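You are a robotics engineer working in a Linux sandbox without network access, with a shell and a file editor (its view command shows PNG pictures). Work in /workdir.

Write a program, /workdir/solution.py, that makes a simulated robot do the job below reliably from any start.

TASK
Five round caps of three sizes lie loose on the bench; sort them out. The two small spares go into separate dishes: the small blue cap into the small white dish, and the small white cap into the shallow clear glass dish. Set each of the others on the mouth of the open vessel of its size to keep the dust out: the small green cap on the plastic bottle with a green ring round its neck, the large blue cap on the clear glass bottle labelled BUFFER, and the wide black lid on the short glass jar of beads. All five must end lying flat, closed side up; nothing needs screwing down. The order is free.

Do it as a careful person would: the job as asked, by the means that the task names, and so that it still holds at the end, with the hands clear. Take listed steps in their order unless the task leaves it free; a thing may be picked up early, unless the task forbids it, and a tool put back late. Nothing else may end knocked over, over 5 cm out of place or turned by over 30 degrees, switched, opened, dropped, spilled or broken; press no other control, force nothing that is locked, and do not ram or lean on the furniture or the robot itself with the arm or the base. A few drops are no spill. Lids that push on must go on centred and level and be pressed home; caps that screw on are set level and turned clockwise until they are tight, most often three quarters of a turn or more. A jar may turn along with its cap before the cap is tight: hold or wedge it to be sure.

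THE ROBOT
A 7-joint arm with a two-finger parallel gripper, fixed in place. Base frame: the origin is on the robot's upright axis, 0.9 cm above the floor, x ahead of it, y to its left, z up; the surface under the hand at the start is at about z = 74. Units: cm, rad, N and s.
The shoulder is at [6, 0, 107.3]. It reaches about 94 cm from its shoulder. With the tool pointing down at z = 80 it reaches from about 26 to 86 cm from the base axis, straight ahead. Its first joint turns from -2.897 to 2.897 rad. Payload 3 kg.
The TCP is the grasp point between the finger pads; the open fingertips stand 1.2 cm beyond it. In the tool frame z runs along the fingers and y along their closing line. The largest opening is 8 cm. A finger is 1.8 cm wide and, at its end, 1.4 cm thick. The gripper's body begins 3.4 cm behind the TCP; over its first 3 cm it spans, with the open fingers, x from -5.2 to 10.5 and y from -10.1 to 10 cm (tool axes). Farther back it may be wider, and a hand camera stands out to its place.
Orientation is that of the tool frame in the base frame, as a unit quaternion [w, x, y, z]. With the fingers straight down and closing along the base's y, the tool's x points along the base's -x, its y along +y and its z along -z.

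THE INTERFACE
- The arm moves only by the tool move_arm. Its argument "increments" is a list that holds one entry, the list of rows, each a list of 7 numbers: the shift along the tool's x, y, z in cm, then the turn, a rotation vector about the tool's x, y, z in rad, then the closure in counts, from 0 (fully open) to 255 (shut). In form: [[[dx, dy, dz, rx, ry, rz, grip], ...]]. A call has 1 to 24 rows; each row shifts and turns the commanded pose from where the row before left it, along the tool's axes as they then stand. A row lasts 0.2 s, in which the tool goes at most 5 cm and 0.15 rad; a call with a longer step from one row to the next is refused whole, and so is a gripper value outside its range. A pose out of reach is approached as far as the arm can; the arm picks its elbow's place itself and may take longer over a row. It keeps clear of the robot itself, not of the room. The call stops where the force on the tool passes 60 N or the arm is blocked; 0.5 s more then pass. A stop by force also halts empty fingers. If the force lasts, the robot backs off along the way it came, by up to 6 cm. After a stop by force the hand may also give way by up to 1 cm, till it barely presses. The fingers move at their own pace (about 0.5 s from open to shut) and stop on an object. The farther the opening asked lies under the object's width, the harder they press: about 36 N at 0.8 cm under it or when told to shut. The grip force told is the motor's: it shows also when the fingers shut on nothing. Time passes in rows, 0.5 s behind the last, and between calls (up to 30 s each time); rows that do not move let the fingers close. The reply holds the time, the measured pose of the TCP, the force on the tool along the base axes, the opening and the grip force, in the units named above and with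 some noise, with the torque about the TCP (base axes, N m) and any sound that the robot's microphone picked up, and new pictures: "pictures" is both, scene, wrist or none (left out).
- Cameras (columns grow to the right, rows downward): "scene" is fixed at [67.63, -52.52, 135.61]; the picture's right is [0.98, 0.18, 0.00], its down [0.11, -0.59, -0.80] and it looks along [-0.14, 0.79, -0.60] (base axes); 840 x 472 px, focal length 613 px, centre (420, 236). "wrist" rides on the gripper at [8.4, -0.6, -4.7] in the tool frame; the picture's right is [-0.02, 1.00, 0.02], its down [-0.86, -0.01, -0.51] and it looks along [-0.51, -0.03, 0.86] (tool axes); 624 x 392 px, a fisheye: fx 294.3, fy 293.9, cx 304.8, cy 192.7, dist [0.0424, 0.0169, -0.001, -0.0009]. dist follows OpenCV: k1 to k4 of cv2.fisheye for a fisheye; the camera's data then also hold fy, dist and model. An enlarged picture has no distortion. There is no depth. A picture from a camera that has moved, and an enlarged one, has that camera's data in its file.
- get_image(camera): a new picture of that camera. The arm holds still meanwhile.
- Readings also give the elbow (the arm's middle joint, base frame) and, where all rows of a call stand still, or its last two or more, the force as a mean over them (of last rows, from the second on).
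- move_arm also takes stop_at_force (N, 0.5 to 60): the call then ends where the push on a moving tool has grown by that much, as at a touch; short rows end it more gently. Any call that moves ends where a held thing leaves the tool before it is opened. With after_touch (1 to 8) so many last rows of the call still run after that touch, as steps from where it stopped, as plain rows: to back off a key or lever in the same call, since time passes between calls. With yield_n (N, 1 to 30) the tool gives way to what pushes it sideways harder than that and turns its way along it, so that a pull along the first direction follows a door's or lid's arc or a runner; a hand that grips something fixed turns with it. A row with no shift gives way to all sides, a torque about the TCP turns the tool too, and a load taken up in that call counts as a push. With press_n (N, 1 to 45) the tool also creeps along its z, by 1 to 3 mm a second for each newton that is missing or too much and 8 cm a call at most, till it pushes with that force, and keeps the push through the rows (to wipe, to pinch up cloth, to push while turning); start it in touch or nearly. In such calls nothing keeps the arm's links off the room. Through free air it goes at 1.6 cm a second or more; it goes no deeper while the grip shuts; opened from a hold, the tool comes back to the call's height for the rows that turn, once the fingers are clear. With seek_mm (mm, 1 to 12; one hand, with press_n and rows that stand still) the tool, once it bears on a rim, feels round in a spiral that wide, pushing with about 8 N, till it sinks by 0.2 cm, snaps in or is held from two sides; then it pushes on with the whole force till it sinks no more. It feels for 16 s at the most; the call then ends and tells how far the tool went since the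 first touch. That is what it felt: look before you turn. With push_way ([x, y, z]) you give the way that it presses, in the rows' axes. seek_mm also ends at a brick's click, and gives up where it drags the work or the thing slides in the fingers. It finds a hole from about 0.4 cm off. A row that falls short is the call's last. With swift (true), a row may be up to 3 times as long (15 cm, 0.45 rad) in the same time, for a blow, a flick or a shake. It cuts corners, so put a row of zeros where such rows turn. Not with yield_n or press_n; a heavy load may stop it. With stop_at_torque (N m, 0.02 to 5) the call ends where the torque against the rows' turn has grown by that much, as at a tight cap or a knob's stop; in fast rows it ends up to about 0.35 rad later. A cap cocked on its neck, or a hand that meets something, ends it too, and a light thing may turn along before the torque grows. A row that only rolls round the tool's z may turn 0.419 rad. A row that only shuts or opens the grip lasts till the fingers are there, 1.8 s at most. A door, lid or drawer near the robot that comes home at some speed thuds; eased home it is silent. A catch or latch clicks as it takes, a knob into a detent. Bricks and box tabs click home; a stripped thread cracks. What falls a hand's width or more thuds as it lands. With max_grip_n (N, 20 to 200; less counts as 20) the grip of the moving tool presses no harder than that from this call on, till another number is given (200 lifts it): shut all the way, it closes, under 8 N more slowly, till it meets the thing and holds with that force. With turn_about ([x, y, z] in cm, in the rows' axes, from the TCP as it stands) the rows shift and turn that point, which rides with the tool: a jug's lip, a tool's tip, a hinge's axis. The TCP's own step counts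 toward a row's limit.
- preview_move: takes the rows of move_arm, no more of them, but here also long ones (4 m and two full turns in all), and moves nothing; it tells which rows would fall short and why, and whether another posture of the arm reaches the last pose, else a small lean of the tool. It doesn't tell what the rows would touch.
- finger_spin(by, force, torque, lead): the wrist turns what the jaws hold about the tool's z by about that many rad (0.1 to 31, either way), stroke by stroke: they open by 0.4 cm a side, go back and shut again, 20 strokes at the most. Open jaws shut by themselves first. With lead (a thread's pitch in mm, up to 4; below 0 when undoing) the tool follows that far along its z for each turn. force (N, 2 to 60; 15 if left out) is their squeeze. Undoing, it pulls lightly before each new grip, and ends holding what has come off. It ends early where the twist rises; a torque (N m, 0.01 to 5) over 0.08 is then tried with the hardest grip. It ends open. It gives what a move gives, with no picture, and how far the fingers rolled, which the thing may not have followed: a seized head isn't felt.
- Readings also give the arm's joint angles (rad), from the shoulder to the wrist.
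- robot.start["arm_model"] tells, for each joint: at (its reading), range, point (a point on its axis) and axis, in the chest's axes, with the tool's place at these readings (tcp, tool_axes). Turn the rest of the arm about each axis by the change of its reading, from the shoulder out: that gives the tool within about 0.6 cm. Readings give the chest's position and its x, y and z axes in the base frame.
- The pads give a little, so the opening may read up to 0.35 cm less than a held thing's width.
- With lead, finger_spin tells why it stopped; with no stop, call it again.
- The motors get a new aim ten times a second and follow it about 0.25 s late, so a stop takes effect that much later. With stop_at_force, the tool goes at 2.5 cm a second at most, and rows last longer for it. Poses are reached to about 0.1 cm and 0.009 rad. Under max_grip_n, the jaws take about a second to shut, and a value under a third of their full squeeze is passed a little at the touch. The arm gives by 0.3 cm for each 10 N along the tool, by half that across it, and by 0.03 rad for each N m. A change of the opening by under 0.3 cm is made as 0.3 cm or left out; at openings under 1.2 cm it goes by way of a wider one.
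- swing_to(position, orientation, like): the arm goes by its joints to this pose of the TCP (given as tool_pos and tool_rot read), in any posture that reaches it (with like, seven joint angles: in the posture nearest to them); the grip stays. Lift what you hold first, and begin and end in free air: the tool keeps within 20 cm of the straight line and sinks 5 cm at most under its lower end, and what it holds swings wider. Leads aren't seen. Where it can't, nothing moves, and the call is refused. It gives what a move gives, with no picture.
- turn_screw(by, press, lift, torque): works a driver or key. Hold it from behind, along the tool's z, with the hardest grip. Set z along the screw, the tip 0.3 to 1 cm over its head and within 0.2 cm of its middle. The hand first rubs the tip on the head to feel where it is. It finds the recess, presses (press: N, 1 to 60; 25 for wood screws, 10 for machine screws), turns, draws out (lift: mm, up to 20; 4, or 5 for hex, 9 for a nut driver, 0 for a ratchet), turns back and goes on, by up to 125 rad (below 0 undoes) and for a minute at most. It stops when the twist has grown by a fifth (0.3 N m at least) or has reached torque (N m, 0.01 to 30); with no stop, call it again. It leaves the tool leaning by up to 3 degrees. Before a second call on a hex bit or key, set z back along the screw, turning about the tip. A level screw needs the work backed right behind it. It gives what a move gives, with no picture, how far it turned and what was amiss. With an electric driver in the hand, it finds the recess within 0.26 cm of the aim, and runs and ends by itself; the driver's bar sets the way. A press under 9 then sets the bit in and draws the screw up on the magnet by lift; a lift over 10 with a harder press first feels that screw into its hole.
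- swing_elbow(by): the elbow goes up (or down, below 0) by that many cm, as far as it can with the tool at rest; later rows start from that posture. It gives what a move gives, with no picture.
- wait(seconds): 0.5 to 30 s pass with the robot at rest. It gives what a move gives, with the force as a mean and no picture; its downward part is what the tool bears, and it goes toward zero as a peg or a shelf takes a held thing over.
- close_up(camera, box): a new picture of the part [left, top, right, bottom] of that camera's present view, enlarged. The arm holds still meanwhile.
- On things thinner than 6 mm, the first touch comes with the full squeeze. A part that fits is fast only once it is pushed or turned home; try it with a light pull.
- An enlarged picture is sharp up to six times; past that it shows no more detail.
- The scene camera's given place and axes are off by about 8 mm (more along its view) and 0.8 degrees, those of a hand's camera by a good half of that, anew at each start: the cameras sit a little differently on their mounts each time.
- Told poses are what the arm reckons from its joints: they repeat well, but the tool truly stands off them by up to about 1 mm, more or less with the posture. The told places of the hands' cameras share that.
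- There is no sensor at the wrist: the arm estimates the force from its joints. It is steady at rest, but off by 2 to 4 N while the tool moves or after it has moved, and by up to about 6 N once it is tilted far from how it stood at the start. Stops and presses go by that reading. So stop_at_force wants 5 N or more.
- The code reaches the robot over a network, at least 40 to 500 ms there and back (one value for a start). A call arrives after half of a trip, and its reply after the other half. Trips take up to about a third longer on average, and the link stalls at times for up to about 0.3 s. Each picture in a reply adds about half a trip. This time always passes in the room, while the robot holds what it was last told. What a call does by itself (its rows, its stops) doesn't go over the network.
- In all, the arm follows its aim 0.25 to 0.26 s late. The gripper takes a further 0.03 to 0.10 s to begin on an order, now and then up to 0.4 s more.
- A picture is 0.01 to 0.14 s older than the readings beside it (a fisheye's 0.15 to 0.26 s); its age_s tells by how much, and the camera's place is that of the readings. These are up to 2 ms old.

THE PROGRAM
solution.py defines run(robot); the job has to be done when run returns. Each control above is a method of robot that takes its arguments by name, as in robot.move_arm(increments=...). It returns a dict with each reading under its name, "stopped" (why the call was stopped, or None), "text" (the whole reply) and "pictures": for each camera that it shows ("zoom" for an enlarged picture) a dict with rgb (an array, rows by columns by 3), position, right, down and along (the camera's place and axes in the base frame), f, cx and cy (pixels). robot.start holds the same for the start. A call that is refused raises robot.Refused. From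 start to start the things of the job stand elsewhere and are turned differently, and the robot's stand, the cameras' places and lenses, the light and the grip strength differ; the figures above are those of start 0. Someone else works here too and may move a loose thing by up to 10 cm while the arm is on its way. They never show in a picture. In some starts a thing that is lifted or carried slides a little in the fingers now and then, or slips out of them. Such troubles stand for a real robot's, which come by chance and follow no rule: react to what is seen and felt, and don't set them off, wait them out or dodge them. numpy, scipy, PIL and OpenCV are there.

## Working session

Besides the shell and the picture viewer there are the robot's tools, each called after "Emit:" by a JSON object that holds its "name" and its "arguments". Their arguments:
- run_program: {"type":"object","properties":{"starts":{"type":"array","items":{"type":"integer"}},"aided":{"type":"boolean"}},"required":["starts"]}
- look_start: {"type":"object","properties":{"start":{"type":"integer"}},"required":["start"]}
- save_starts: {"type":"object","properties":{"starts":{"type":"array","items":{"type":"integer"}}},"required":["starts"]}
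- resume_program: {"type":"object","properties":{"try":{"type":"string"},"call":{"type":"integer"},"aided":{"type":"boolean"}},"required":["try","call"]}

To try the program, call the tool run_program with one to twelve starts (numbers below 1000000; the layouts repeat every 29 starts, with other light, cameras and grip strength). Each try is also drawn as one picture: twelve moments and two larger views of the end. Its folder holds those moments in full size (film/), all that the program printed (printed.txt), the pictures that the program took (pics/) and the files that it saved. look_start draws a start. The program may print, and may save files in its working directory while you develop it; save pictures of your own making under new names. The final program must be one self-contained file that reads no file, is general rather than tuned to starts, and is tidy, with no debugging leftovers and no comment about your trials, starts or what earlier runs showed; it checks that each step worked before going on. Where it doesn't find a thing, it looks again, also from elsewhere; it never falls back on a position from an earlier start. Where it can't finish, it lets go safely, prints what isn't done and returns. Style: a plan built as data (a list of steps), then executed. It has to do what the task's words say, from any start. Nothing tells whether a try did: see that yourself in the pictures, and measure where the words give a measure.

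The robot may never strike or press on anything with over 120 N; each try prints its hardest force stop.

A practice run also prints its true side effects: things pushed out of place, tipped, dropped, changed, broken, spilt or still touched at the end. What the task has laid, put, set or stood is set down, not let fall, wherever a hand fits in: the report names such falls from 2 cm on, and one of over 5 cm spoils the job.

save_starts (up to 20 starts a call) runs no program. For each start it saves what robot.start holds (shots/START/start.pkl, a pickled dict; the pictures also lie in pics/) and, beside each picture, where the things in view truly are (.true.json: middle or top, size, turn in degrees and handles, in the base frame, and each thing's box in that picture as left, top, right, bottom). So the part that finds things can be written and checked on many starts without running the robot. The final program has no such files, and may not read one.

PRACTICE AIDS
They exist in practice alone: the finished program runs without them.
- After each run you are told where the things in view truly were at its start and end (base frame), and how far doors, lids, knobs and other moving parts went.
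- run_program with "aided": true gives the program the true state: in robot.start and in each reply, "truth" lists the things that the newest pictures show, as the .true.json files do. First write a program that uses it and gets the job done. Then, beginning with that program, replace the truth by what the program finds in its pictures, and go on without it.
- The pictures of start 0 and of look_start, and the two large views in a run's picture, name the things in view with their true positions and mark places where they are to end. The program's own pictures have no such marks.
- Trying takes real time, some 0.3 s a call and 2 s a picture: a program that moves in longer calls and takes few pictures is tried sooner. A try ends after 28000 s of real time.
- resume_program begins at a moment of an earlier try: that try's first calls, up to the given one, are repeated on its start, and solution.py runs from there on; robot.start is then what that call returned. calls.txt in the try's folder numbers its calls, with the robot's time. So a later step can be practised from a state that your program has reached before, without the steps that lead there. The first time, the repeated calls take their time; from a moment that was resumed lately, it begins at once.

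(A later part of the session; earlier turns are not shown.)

```bash
cd /workdir && ls && ls dev parts runs | head -150 && cat build.sh && cat parts/a_head.py parts/b_arm.py
```

```text
build.sh
dev
parts
pics
runs
shots
solution.py
start0
dev:
aid1.py
aid2.py
aid3.py
aid4.py
aidlib.py
ed.py
handcheck.py
load.py
logs.py
m.py
m1.png
m2.png
m3.png
mont.py
old
reach.py
t1.py
t1.txt
t10.py
t2.py
t3.py
t4.py
t5.py
t6.py
t7.py
t8.py
t9.py
tab.py
tail.py
truth.py
v.sh
x1.py
x2.py
x3.py
x4.py

parts:
a_head.py
b_arm.py
c_see.py
d_bench.py
e_job.py

runs:
003_start0
005_start0
006_start29
006_start6
007_start29
008_start1
008_start10
008_start12
008_start13
008_start15
008_start20
008_start24
008_start25
008_start27
008_start5
008_start8
008_start9
009_start1
009_start5
010_start0
010_start12
011_start0
012_start12
012_start3
013_start3
014_start3
015_start0
015_start3
016_start1
016_start12
016_start14
016_start2
016_start7
016_start8
017_start1
#!/bin/bash
cd /workdir; cat parts/*.py "$@" > solution.py; python3 -c "import solution" ; rm -rf __pycache__
"""Sorts five loose caps: two into dishes, three onto the mouths of their vessels.

Lengths are in cm and angles in rad, in the base frame unless told otherwise.
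"""
from contextlib import suppress
from dataclasses import dataclass, field, replace
from functools import partial

import cv2
import numpy as np
from scipy import ndimage
from scipy.spatial.transform import Rotation

UP = np.array([0.0, 0.0, 1.0])


class Trouble(Exception):
    """A step did not work out; the text tells why."""


class Stopped(Trouble):
    """The robot ended a motion early."""


def wrap(angle):
    return (angle + np.pi) % (2 * np.pi) - np.pi


def turn(rotation_vector):
    return Rotation.from_rotvec(rotation_vector).as_matrix()


def heading(angle):
    """The level unit vector(s) at that bearing."""
    return np.stack([np.cos(angle), np.sin(angle), np.zeros_like(angle)], axis=-1)


def apart(a, b):
    """The level distance between places."""
    return np.linalg.norm(a[..., :2] - b[..., :2], axis=-1)


def at_height(place, height):
    return np.append(place[:2], height)


def tool_frame(reply):
    """The TCP's position and the tool's axes (as columns) in a reply."""
    w, x, y, z = reply["tool_rot"]
    return np.array(reply["tool_pos"], float), Rotation.from_quat([x, y, z, w]).as_matrix()


def tool_axes(yaw, tilt):
    """Tool axes with a level closing line; yaw is the bearing of the camera's side, which tilt raises."""
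    yaw, tilt = np.broadcast_arrays(np.asarray(yaw, float), np.asarray(tilt, float))
    side, sin, cos = heading(yaw), np.sin(tilt)[..., None], np.cos(tilt)[..., None]
    x, z = cos * side + sin * UP, sin * side - cos * UP
    return np.stack([x, np.cross(z, x), z], axis=-1)


def attitude(axes):
    """The yaw and tilt of these tool axes."""
    return np.arctan2(axes[..., 0, 1], -axes[..., 1, 1]), np.arctan2(axes[..., 2, 0], -axes[..., 2, 2])


# ---------------------------------------------------------------- the arm

FULL_OPENING = 8.0
FINGERTIP = 1.2          # how far the fingertips stand beyond the TCP
FINGER_HALF_WIDTH = 0.9
GRIP_FORCE = 25          # N; thin caps give in a harder grip
MOST_ROWS = 24
LEAST_REACH, EASY_REACH = 30.0, 70.0     # from the shoulder, with the hand upright

# Balls that enclose the forearm, which holds the wrist from one side: how far behind the wrist, how far aside, radius.
FOREARM = np.array([(0, -1, 5.4), (0, 2, 5.4), (0, 5, 5.4), (0, 8.5, 5.8), (5, 8, 5), (10, 8, 5), (15, 7, 5),
                    (19, 4, 5.8), (24, 1, 6.2), (29, 0, 6.2), (34, 0, 6.2)])


class Kinematics:
    """The arm's joint chain; works on many postures at once."""

    def __init__(self, start):
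        model = start["arm_model"]
        origin, axes = np.array(start["chest position"]), np.array(start["chest axes"])
        self.at = np.array(model["at"])
        self.limits = np.array(model["range"])
        self.points = origin + np.array(model["point"]) @ axes
        self.axes = np.array(model["axis"]) @ axes
        self.tcp = origin + np.array(model["tcp"]) @ axes
        self.tool = (np.array(model["tool_axes"]) @ axes).T
        self.shoulder = self.points[0]

    def polar(self, position):
        """Bearing and level distance from the shoulder."""
        offset = np.asarray(position)[..., :2] - self.shoulder[:2]
        return np.arctan2(offset[..., 1], offset[..., 0]), np.linalg.norm(offset, axis=-1)

    def point_at(self, bearing, distance, height):
        return np.append(self.shoulder[:2] + distance * heading(bearing)[:2], height)

    def roll(self, bearing, yaw):
        """About where the last joint stands for this yaw; 0 has the camera toward the shoulder."""
        middle = self.limits[6].mean()
        return middle + wrap(bearing + np.pi - yaw - middle)

    def forward(self, joints):
        """TCP, tool axes, joint points and joint axes for each row of joint angles."""
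        rotation, shift = np.tile(np.eye(3), (len(joints), 1, 1)), np.zeros((len(joints), 3))
        points, axes = [], []
        for point, axis, change in zip(self.points, self.axes, (joints - self.at).T):
            points.append(rotation @ point + shift)
            axes.append(rotation @ axis)
            rotation = rotation @ turn(change[:, None] * axis)
            shift = points[-1] - rotation @ point
        return rotation @ self.tcp + shift, rotation @ self.tool, np.stack(points, 1), np.stack(axes, 1)

    def solve(self, positions, yaws, tilts):
        """Elbow-up postures for the poses: the room left to the joint limits (below 0 if
        out of reach), and the joint angles."""
        goal = tool_axes(yaws, tilts)
        bearings, _ = self.polar(positions)
        joints = np.tile([0.0, 0.6, 0.0, 1.5, 0.0, 0.8, 0.0], (len(goal), 1))
        joints[:, 0], joints[:, 6] = bearings, self.roll(bearings, yaws)
        freedom = np.array([1, 1, 0.4, 1, 1, 1, 1])
        for _ in range(60):
            tcp, tool, points, axes = self.forward(joints)
            twist = Rotation.from_matrix(goal @ tool.transpose(0, 2, 1)).as_rotvec()
            error = np.hstack([(positions - tcp) / 30, twist])
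            slopes = np.concatenate([np.cross(axes, tcp[:, None] - points) / 30, axes], 2) * freedom[:, None]
            gram = slopes.transpose(0, 2, 1) @ slopes + 1e-3 * np.eye(6)
            step = freedom * (slopes @ np.linalg.solve(gram, error[..., None]))[..., 0]
            step /= np.maximum(1, np.abs(step).max(1, keepdims=True) / 0.2)
            joints = np.clip(joints + step, *self.limits.T)
        room = np.minimum(joints - self.limits[:, 0], self.limits[:, 1] - joints).min(1)
        return np.where(np.linalg.norm(error, axis=1) < 2e-3, room, -1.0), joints

    def forearm(self, joints):
        """The middles of the forearm's balls for each row of joint angles."""
        _, _, points, axes = self.forward(joints)
        return points[:, 4, None] - FOREARM[:, :1] * axes[:, 4, None] + FOREARM[:, 1:2] * axes[:, 5, None]


def box_points(xs, ys, zs, spacing=1.0):
    """Points over the faces of a box."""
    lines = [np.linspace(a, b, int(np.ceil(abs(b - a) / spacing)) + 1) for a, b in (xs, ys, zs)]
    grid = np.stack(np.meshgrid(*lines, indexing="ij"), -1)
    outer = np.ones(grid.shape[:3], bool)
    outer[1:-1, 1:-1, 1:-1] = False
    return grid[outer]


def hand_points(opening):
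    """The outline of the gripper and its camera, in the tool frame."""
    jaw = opening / 2
    boxes = [((-2.1, 2.1), (-10.1, 10.1), (-3.4, -6.0)), ((-3.0, 3.0), (-10.2, 10.2), (-7.0, -14.5)),
             ((-5.2, -3.0), (-1.7, 1.7), (-4.6, -10.0)), ((7.0, 10.5), (-2.2, 2.2), (-3.8, -5.0)),
             ((7.0, 11.6), (-2.2, 2.2), (-5.0, -8.0)),
             ((3.0, 8.0), (-1.0, 1.0), (-6.5, -10.0)), ((-4.4, 4.4), (-4.0, 4.0), (-11.0, -28.0))]
    for side in (-1, 1):
        boxes.append(((-0.9, 0.9), (side * jaw, side * (jaw + 1.4)), (FINGERTIP, -0.8)))
        boxes.append(((-1.1, 1.1), (side * jaw, side * (jaw + 2.7)), (-1.8, -3.4)))
    return np.vstack([box_points(*box, spacing=1.3) for box in boxes])


def finger_drop(tilt):
    """How far the lowest corner of the fingers lies under the TCP."""
    return FINGERTIP * np.cos(tilt) + FINGER_HALF_WIDTH * np.abs(np.sin(tilt))


def glide(begin, end, step):
    """Poses (position, axes) along the straight way from one pose to another, step cm apart at most."""
    shift, twist = end[0] - begin[0], Rotation.from_matrix(end[1] @ begin[1].T).as_rotvec()
    count = int(max(np.linalg.norm(shift) / step, np.linalg.norm(twist) / 0.11)) + 1
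    return [(begin[0] + part * shift, turn(part * twist) @ begin[1]) for part in np.arange(1, count + 1) / count]


class Arm:
    """Moves the tool. Each motion starts from the measured pose and checks that it has arrived."""

    def __init__(self, robot):
        self.robot = robot
        self.model = Kinematics(robot.start)
        self.reply = robot.start
        self.closure = 0

    @property
    def pose(self):
        return tool_frame(self.reply)

    @property
    def position(self):
        return self.pose[0]

    @property
    def axes(self):
        return self.pose[1]

    @property
    def width(self):
        return self.reply["width"]

    @property
    def holds_something(self):
        return self.closure == 255 and self.width > 1.0

    @property
    def yaw_and_tilt(self):
        return attitude(self.axes)

    def rows(self, poses):
        rows = []
        for (old_position, old_axes), (position, axes) in zip([self.pose, *poses], poses):
            twist = Rotation.from_matrix(old_axes.T @ axes).as_rotvec()
            rows.append([*map(float, (position - old_position) @ old_axes), *map(float, twist), self.closure])
        return [rows]

    def can_follow(self, poses):
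        chosen = np.unique(np.linspace(0, len(poses) - 1, MOST_ROWS).round().astype(int))
        try:
            return "fall short" not in self.robot.preview_move(increments=self.rows([poses[i] for i in chosen]))["text"]
        except self.robot.Refused:
            return False

    def follow(self, poses, **options):
        """Takes one row to each pose."""
        for first in range(0, len(poses), MOST_ROWS):
            part = poses[first:first + MOST_ROWS]
            self.reply = self.robot.move_arm(increments=self.rows(part), **options)
            if self.reply["stopped"]:
                raise Stopped(self.reply["stopped"])
            if np.linalg.norm(self.position - part[-1][0]) > 1.5 or np.linalg.norm(self.axes - part[-1][1]) > 0.05:
                raise Trouble("the arm fell short of its aim")

    def line(self, goal, axes=None, step=2.0, **options):
        self.follow(glide(self.pose, (goal, self.axes if axes is None else axes), step), **options)

    def route(self, goal, yaw, tilt):
        """Poses on the way to that pose; where the straight way is out of reach, by way of an upright hand nearer by."""
        def coordinates(position, yaw, tilt):
            return np.array([*position, self.model.roll(self.model.polar(position)[0], yaw), tilt])

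        def eased(corner):
            bearing, distance = self.model.polar(corner)
            return np.array([*self.model.point_at(bearing, min(distance, EASY_REACH), corner[2]), corner[3], 0.0])

        def way_through(corners):
            for begin, end in zip(corners, corners[1:]):
                swing = wrap(self.model.polar(end)[0] - self.model.polar(begin)[0]) - (end[3] - begin[3])
                count = max(np.linalg.norm(end[:3] - begin[:3]) / 3.0, np.hypot(swing, end[4] - begin[4]) / 0.1)
                for stage in np.linspace(begin, end, int(count) + 2)[1:]:
                    bearing, distance = self.model.polar(stage)
                    yield self.model.point_at(bearing, max(distance, LEAST_REACH), stage[2]), bearing + np.pi - stage[3], stage[4]

        first, last = coordinates(self.position, *self.yaw_and_tilt), coordinates(goal, yaw, tilt)
        way = list(way_through([first, last]))
        if abs(last[3] - first[3]) > 0.3 and self.model.solve(*map(np.array, zip(*way)))[0].min() < 0.15:
            way = way_through([first, eased(first), eased(last), last])
        poses = [self.pose]
        for position, *angles in way:
            poses += glide(poses[-1], (position, tool_axes(*angles)), 3.2)
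        return poses[1:]

    def rise_to(self, height):
        if self.position[2] < height - 0.5:
            self.line(at_height(self.position, height))

    def lower_to(self, goal):
        """Comes down to the goal, but stops at anything in the way."""
        self.line(goal, step=0.5, stop_at_force=10)

    def home_in(self, goal):
        """Comes down to the goal, making up for the arm's offset on the last half centimetre."""
        self.lower_to(goal + 0.5 * UP)
        self.lower_to(goal)

    def feel_down(self, depth):
        """Sinks slowly by up to that depth, and tells whether something bears the tool."""
        try:
            self.line(self.position - depth * UP, step=0.16, stop_at_force=6)
        except Stopped:
            return True
        return False

    def wipe(self, place):
        """Goes gently to and fro at that place, across the closing line."""
        across = heading(self.yaw_and_tilt[0])
        with suppress(Stopped):
            for shift in (0, 0.5, -0.5, 0):
                self.line(place + shift * across, step=0.15, stop_at_force=12)

    def set_opening(self, opening):
        self.closure = int(round(255 * (1 - np.clip(opening / FULL_OPENING, 0, 1))))
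        self.follow([self.pose] * 3, max_grip_n=GRIP_FORCE)

    def rest(self, seconds=0.5):
        self.reply = self.robot.wait(seconds=seconds)
```

```bash
cd /workdir && cat parts/c_see.py
```

```text
# ---------------------------------------------------------------- things and pictures


@dataclass(frozen=True)
class Kind:
    """The proportions of a round thing; its true size is measured."""
    form: str            # cap, bowl, dish or vessel
    colour: str          # how its outline stands out: blue, green, dark, faint or light
    radius: float        # of that outline: a cap's side, a dish's rim, the ring on a vessel's neck
    level: float         # height of the outline's middle over the bench
    depth: float = 0.0   # height of the outlined part
    band: float = 0.0    # width of the ring, where the outline is not filled
    top: float = 0.0     # height of the mouth
    girth: float = 0.0   # radius of the body
    sink: float = 0.0    # how far a cap goes down past the mouth


KINDS = {
    "small green cap": Kind("cap", "green", 1.67, 0.75, 1.5),
    "small blue cap": Kind("cap", "blue", 1.67, 0.75, 1.5),
    "large blue cap": Kind("cap", "blue", 2.2, 1.21, 2.42),
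    "small white cap": Kind("cap", "light", 1.67, 0.75, 1.5),
    "black lid": Kind("cap", "dark", 2.54, 0.71, 1.42),
    "white dish": Kind("bowl", "light", 3.57, 2.1, top=2.2, girth=3.0, sink=1.8),
    "glass dish": Kind("dish", "faint", 4.125, 1.25, band=0.15, top=1.3, girth=4.1, sink=0.95),
    "plastic bottle": Kind("vessel", "green", 1.68, 13.27, 0.2, band=0.3, top=14.8, girth=3.35, sink=0.92),
    "buffer bottle": Kind("vessel", "dark", 1.735, 12.76, band=0.26, top=12.7, girth=3.3, sink=1.44),
    "bead jar": Kind("vessel", "dark", 2.54, 7.25, 0.2, band=0.3, top=8.7, girth=3.0, sink=0.78),
}


@dataclass(frozen=True)
class Thing:
    """A thing as measured: the middle of its outline, its size against its kind's, and its axis.

    A cap's axis points to its closed side.
    """
    kind: Kind
    centre: np.ndarray
    scale: float
    axis: np.ndarray = field(default_factory=UP.copy)

    @property
    def radius(self):
        return self.kind.radius * self.scale

    @property
    def depth(self):
        return self.kind.depth * self.scale

    @property
    def foot(self):
        return self.centre[2] - self.kind.level * self.scale

    @property
    def mouth(self):
        return self.foot + self.kind.top * self.scale

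    @property
    def lean(self):
        return np.arccos(min(abs(self.axis[2]), 1.0))

    @property
    def upright(self):
        return self.axis[2] > 0.7

    @property
    def on_edge(self):
        return abs(self.axis[2]) <= 0.7

    @property
    def half_height(self):
        """How far a cap reaches under and over its middle."""
        return self.depth / 2 * np.cos(self.lean) + self.radius * np.sin(self.lean)

    def changed(self, change):
        """The thing after a shift (3 numbers), a growth (1) and a turn (3)."""
        return Thing(self.kind, self.centre + change[:3], self.scale * (1 + change[3]), turn(change[4:]) @ self.axis)

    def carried(self, old_pose, new_pose):
        """The thing after riding with the tool from one pose to another."""
        rotation = new_pose[1] @ old_pose[1].T
        return replace(self, centre=new_pose[0] + rotation @ (self.centre - old_pose[0]), axis=rotation @ self.axis)

    def columns(self):
        """Upright cylinders (x, y, radius, top) that enclose the thing."""
        x, y, z = self.centre
        if self.kind.form == "cap":
            return [(x, y, self.radius, z + self.half_height)]
        shoulder = self.foot + 0.78 * self.kind.top * self.scale
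        return [(x, y, self.kind.girth * self.scale, shoulder), (x, y, self.radius + 0.3, self.mouth)]

    def spokes(self, count):
        """Unit vectors all round the axis."""
        ring = heading(np.linspace(0, 2 * np.pi, count, endpoint=False))
        half_way = self.axis + np.copysign(UP, self.axis[2])
        return ring - 2 * np.outer(ring @ half_way, half_way) / (half_way @ half_way)

    def edge_points(self):
        """Points round the rounded edges of the outlined part: first the lower edge, then the upper."""
        bevel = min(0.06 * self.scale, self.depth / 2)
        profile = np.array([(self.radius, bevel - self.depth / 2), (self.radius - bevel, -self.depth / 2),
                            (self.radius, self.depth / 2 - bevel), (self.radius - bevel, self.depth / 2)])
        upward = self.axis * np.copysign(1, self.axis[2])
        return (self.centre + profile[:, :1, None] * self.spokes(180) + profile[:, 1:, None] * upward).reshape(-1, 3)


def sample(image, pixels):
    pixels = pixels.astype(np.float32)
    return cv2.remap(image, pixels[..., 0], pixels[..., 1], cv2.INTER_LINEAR)


def disc(width):
    return cv2.getStructuringElement(cv2.MORPH_ELLIPSE, (width, width))


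class View:
    """A picture of the hand's camera. mount is the camera's shift and turn off its told pose, in the tool's axes."""

    def __init__(self, picture, tool, mount):
        self.rgb = picture["rgb"].astype(np.float32)
        self.told_position = np.array(picture["position"], float)
        self.told_axes = np.array([picture["right"], picture["down"], picture["along"]], float).T
        self.focal = np.array([picture["f"], picture.get("fy", picture["f"])])
        self.middle = np.array([picture["cx"], picture["cy"]]) - 0.5
        self.dist = picture.get("dist")
        self.tool, self.mount = tool, mount
        self.usable = np.ones(self.rgb.shape[:2], np.float32)
        self.masks = {}
        if self.dist is not None:
            black, _ = ndimage.label(cv2.blur(self.rgb.max(2), (3, 3)) < 12)
            corners = [label for label in black[[0, 0, -1, -1], [0, -1, 0, -1]] if label]
            self.usable[ndimage.binary_dilation(np.isin(black, corners), iterations=5)] = 0

    @property
    def position(self):
        return self.told_position + self.tool @ self.mount[:3]

    @property
    def axes(self):
        return turn(self.tool @ self.mount[3:]) @ self.told_axes

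    def project(self, points):
        local = (points - self.position) @ self.axes
        if self.dist is None:
            return self.middle + self.focal * local[..., :2] / np.maximum(local[..., 2:], 0.1)
        aside = np.linalg.norm(local[..., :2], axis=-1, keepdims=True) + 1e-9
        angle = np.arctan2(aside, local[..., 2:]).clip(max=1.6)
        bent = angle * np.polyval([*self.dist[::-1], 1], angle ** 2)
        return self.middle + self.focal * local[..., :2] * bent / aside

    def pixels_per_cm(self, point):
        return self.focal[0] / np.linalg.norm(point - self.position)

    def hide(self, points):
        """Marks what lies behind these points as not seen."""
        hull = cv2.convexHull(self.project(points).clip(-5000, 5000).astype(np.int32))
        cv2.fillConvexPoly(self.usable, hull, 0)

    def mask(self, look):
        """From 0 to 1, how much each pixel has that look."""
        if look not in self.masks:
            logs = np.log(cv2.GaussianBlur(self.rgb, (0, 0), 0.7) + 8)
            grey = logs.mean(2)
            cast = np.median((logs - grey[..., None])[self.usable > 0], axis=0)
            red, green, blue = (logs - cast).transpose(2, 0, 1)
            if look == "blue":
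                strength = (blue - np.maximum(red, green) - 0.12) / 0.2
            elif look == "green":
                strength = (green - np.maximum(red, blue) - 0.06) / 0.12
            elif look == "light":
                strength = (grey - cv2.erode(cv2.medianBlur(grey, 5), disc(17)) - 0.1) / 0.12
            elif look == "dark":
                strength = ((cv2.dilate(cv2.medianBlur(grey, 5), disc(21)) - grey - 0.3) / 0.25).clip(0, 1)
                strength -= self.mask("blue")
            elif look == "dark line":
                strength = (cv2.morphologyEx(grey, cv2.MORPH_BLACKHAT, disc(11)) - 0.2) / 0.25
            elif look == "faint":
                strength = (cv2.morphologyEx(grey, cv2.MORPH_BLACKHAT, disc(9)) - 0.03) / 0.1
            else:
                strength = (cv2.morphologyEx(grey, cv2.MORPH_GRADIENT, disc(5)) - 0.055) / 0.05
            self.masks[look] = (strength.clip(0, 1) * self.usable).astype(np.float32)
        return self.masks[look]


class Eye:
    """Takes pictures with the hand's camera."""

    def __init__(self, robot, arm):
        self.robot, self.arm = robot, arm
        self.mount = np.zeros(6)
        self.first_pose = arm.pose
        self.first_view = View(robot.start["pictures"]["wrist"], arm.axes, self.mount)

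    @property
    def place(self):
        """Where the camera sits in the tool frame."""
        return (self.first_view.position - self.first_pose[0]) @ self.first_pose[1]

    def view_of(self, picture, held):
        """The picture, with the fingers and the held cap marked as being in the way."""
        position, axes = self.arm.pose
        view, jaw = View(picture, axes, self.mount), self.arm.width / 2
        rim = 0.2 if view.dist is None else 0.6
        tip = box_points((-0.9 - rim, 0.9 + rim), (jaw - rim, jaw + 1.4 + rim), (FINGERTIP + rim, -0.9))
        root = box_points((-1.1 - rim, 1.1 + rim), (jaw + 1 - rim, jaw + 2.7 + rim), (-2.5, -3.5))
        for part in (tip, np.vstack([tip[tip[:, 2] < -0.5], root])):
            for side in (-1, 1):
                view.hide(position + part * (1, side, 1) @ axes.T)
        if held:
            view.hide(replace(held, scale=1.08 * held.scale).edge_points())
        return view

    def look(self, held=None):
        self.arm.rest()
        return self.view_of(self.robot.get_image(camera="wrist")["pictures"]["wrist"], held)

    def close_up(self, thing, held=None):
        self.arm.rest()
        point = thing.carried(self.arm.pose, self.first_pose).centre
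        size = np.array(self.first_view.usable.shape[::-1])
        middle = self.first_view.project(point).clip(4, size - 4)
        half = np.minimum((thing.radius + 2.0) * self.first_view.pixels_per_cm(point), np.minimum(middle, size - middle))
        box = [int(edge) for edge in (*(middle - half), *(middle + half))]
        return self.view_of(self.robot.close_up(camera="wrist", box=box)["pictures"]["zoom"], held)


# ---------------------------------------------------------------- fitting outlines

CONTRASTS = {"blue": (-0.6, -0.4, 1.0), "green": (-0.7, 1.0, -0.3),
             "dark": (-0.33,) * 3, "faint": (-0.33,) * 3, "light": (0.33,) * 3}
HOLLOW = 3.0      # a cap's face with more hollowness than this is its open side


def doubts(aside=0.0, height=0.0, size=0.0, lean=0.0, spin=0.0):
    """How far a guess of a thing may be off, in the order of Thing.changed."""
    return np.array([aside, aside, height, size, lean, lean, spin])


@dataclass
class Edges:
    """Where a thing's outline was found in a view."""
    view: View
    indices: np.ndarray   # into the thing's edge points
    pixels: np.ndarray
    normals: np.ndarray
    sought: int           # at how many points it should have shown

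    def misses(self, thing):
        """In pixels, how far the thing's outline lies outside the edges found."""
        return ((self.view.project(thing.edge_points()[self.indices]) - self.pixels) * self.normals).sum(1)

    def slopes(self, thing):
        """How the misses follow a change of the thing, and how a change of the camera's mount."""
        points = thing.edge_points()[self.indices]
        pixels = self.view.project(points + 0.01 * np.eye(4, 3, -1)[:, None])
        shift = ((pixels[1:] - pixels[0]) * self.normals).sum(2).T / 0.01
        spoke, ray = points - thing.centre, points - self.view.position
        return (np.column_stack([shift, (shift * spoke).sum(1), np.cross(spoke, shift)]),
                -np.hstack([shift @ self.view.tool, np.cross(ray, shift) @ self.view.tool]))

    def support(self, thing):
        """The part of the outline in sight that lies on edges."""
        slack = max(1.0, 0.06 * self.view.pixels_per_cm(thing.centre))
        return (np.abs(self.misses(thing)) < slack).sum() / max(self.sought, 24)


def find_edges(view, thing, reach):
    """Looks for the thing's outline within reach cm of where it should be."""
    normals = heading(np.linspace(0, 2 * np.pi, 72, endpoint=False))[:, :2]
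    projected = view.project(thing.edge_points())
    reaches, half = projected @ normals.T, len(projected) // 2
    indices, upper_edge = reaches.argmax(0), half + reaches[half:].argmax(0)
    white_cap = (thing.kind.colour, thing.kind.form) == ("light", "cap")
    shaded = white_cap and view.dist is None      # near the hand it may look lighter or darker than the bench
    if shaded:
        indices, normals = np.concatenate([indices, upper_edge]), np.vstack([normals, normals])
    elif white_cap and not thing.on_edge:
        indices = upper_edge
    density = view.pixels_per_cm(thing.centre)
    span = max(reach * density, 2.0) + 2
    steps = np.arange(-span, span + 0.01, 0.5)
    lines = projected[indices, None] + steps[:, None] * normals[:, None]
    across = normals[:, None, ::-1] * (1, -1) * max(0.6, 0.02 * density)
    colours = np.mean([sample(view.rgb, lines + k * across) for k in (-2, -1, 0, 1, 2)], axis=0)
    by_hue = thing.kind.colour in ("blue", "green") and view.dist is None
    brightness = colours.mean(2) if by_hue else colours.mean((1, 2))[:, None]
    inside = colours @ CONTRASTS[thing.kind.colour] / (brightness + 10)
    fall = -2 * ndimage.gaussian_filter1d(inside, 1.5, axis=1, order=1)
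    if shaded:
        fall = np.abs(ndimage.gaussian_filter1d(fall, 1.5, axis=1))
    peak = 4 + (fall * (1 - 0.5 * (steps / span) ** 2))[:, 4:-4].argmax(1)
    before, at, after = (fall[np.arange(len(peak)), peak + k] for k in (-1, 0, 1))
    offset = steps[peak] + 0.25 * (before - after) / np.minimum(before - 2 * at + after, -1e-9)
    visible = sample(view.usable, lines).min(1) > 0.99
    found = visible & (at > 0.012) & (at >= np.maximum(before, after))
    pixels = projected[indices] + offset[:, None] * normals
    return Edges(view, indices[found], pixels[found], normals[found], int(visible.sum()))


def robust_step(misses, slopes, gone):
    """The step that brings the misses toward zero in spite of outliers, and keeps gone + step small."""
    step = np.zeros(len(gone))
    for _ in range(10 if len(misses) else 0):
        errors = np.abs(misses + slopes @ step)
        usual = max(0.7, 2 * np.median(errors))
        weighted = slopes.T / (1 + (errors / usual) ** 2) ** 2 / (4 * usual ** 2)
        step = -np.linalg.solve(weighted @ slopes + np.eye(len(gone)), weighted @ misses + gone)
    return step


def fit_all(things, views, doubt, reaches, mount_doubt=(0,) * 6):
    """Fits the things to the views, and corrects the views' common mount along with them.

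    Gives each thing with its support in each view.
    """
    doubt = np.concatenate([mount_doubt, np.tile(doubt, len(things))])
    gone = np.zeros(len(doubt))
    for reach in reaches:
        found = [[find_edges(view, thing, reach) for view in views] for thing in things]
        misses, slopes = [], []
        for index, thing in enumerate(things):
            for edges in found[index]:
                rows = np.zeros((len(edges.indices), len(doubt)))
                rows[:, 6 + 7 * index:13 + 7 * index], rows[:, :6] = edges.slopes(thing)
                blur = 0.5 + 0.01 * edges.view.pixels_per_cm(thing.centre)
                misses.append(edges.misses(thing) / blur)
                slopes.append(rows * doubt / blur)
        step = robust_step(np.concatenate(misses), np.vstack(slopes), gone)
        gone += step
        views[0].mount += (step * doubt)[:6]
        things = [thing.changed(change) for thing, change in zip(things, (step * doubt)[6:].reshape(-1, 7))]
    return [(thing, np.array([edges.support(thing) for edges in each])) for thing, each in zip(things, found)]


def fit(guess, views, doubt, reaches=(0.6, 0.3, 0.12)):
    """The thing fitted to the views, and its support in the three that show it best."""
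    thing, supports = fit_all([guess], views, doubt, reaches)[0]
    return thing, np.sort(supports)[-3:].mean()


def best_fit(guesses, views, doubt):
    """Tries the guesses in turn till one fits well."""
    fits = []
    for guess in guesses:
        fits.append(fit(guess, views, doubt, (0.6, 0.4, 0.25, 0.12)))
        if fits[-1][1] > 0.8:
            break
    return max(fits, key=lambda pair: pair[1])


def round_about(thing, *distances):
    """The thing, and copies of it in rings round its place."""
    shifts = [distance * heading(angle) for ring, distance in enumerate(distances, 1)
              for angle in np.linspace(0, 2 * np.pi, 6 * ring, endpoint=False)]
    return [thing] + [replace(thing, centre=thing.centre + shift) for shift in shifts]


def hollowness(view, cap):
    """How strong an edge runs round within the cap's upper face, as the wall of its open side makes."""
    radii = np.arange(0.7 * cap.radius, cap.radius - 0.09, 0.01)
    points = cap.centre + cap.depth / 2 * UP + radii[:, None] * cap.spokes(180)[:, None]
    grey = np.log(sample(view.rgb, view.project(points)).mean(2) + 8)
    return np.median(np.abs(ndimage.gaussian_filter(grey, (2, 2), order=(0, 1), mode=("wrap", "nearest"))).max(1)) * 100
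```

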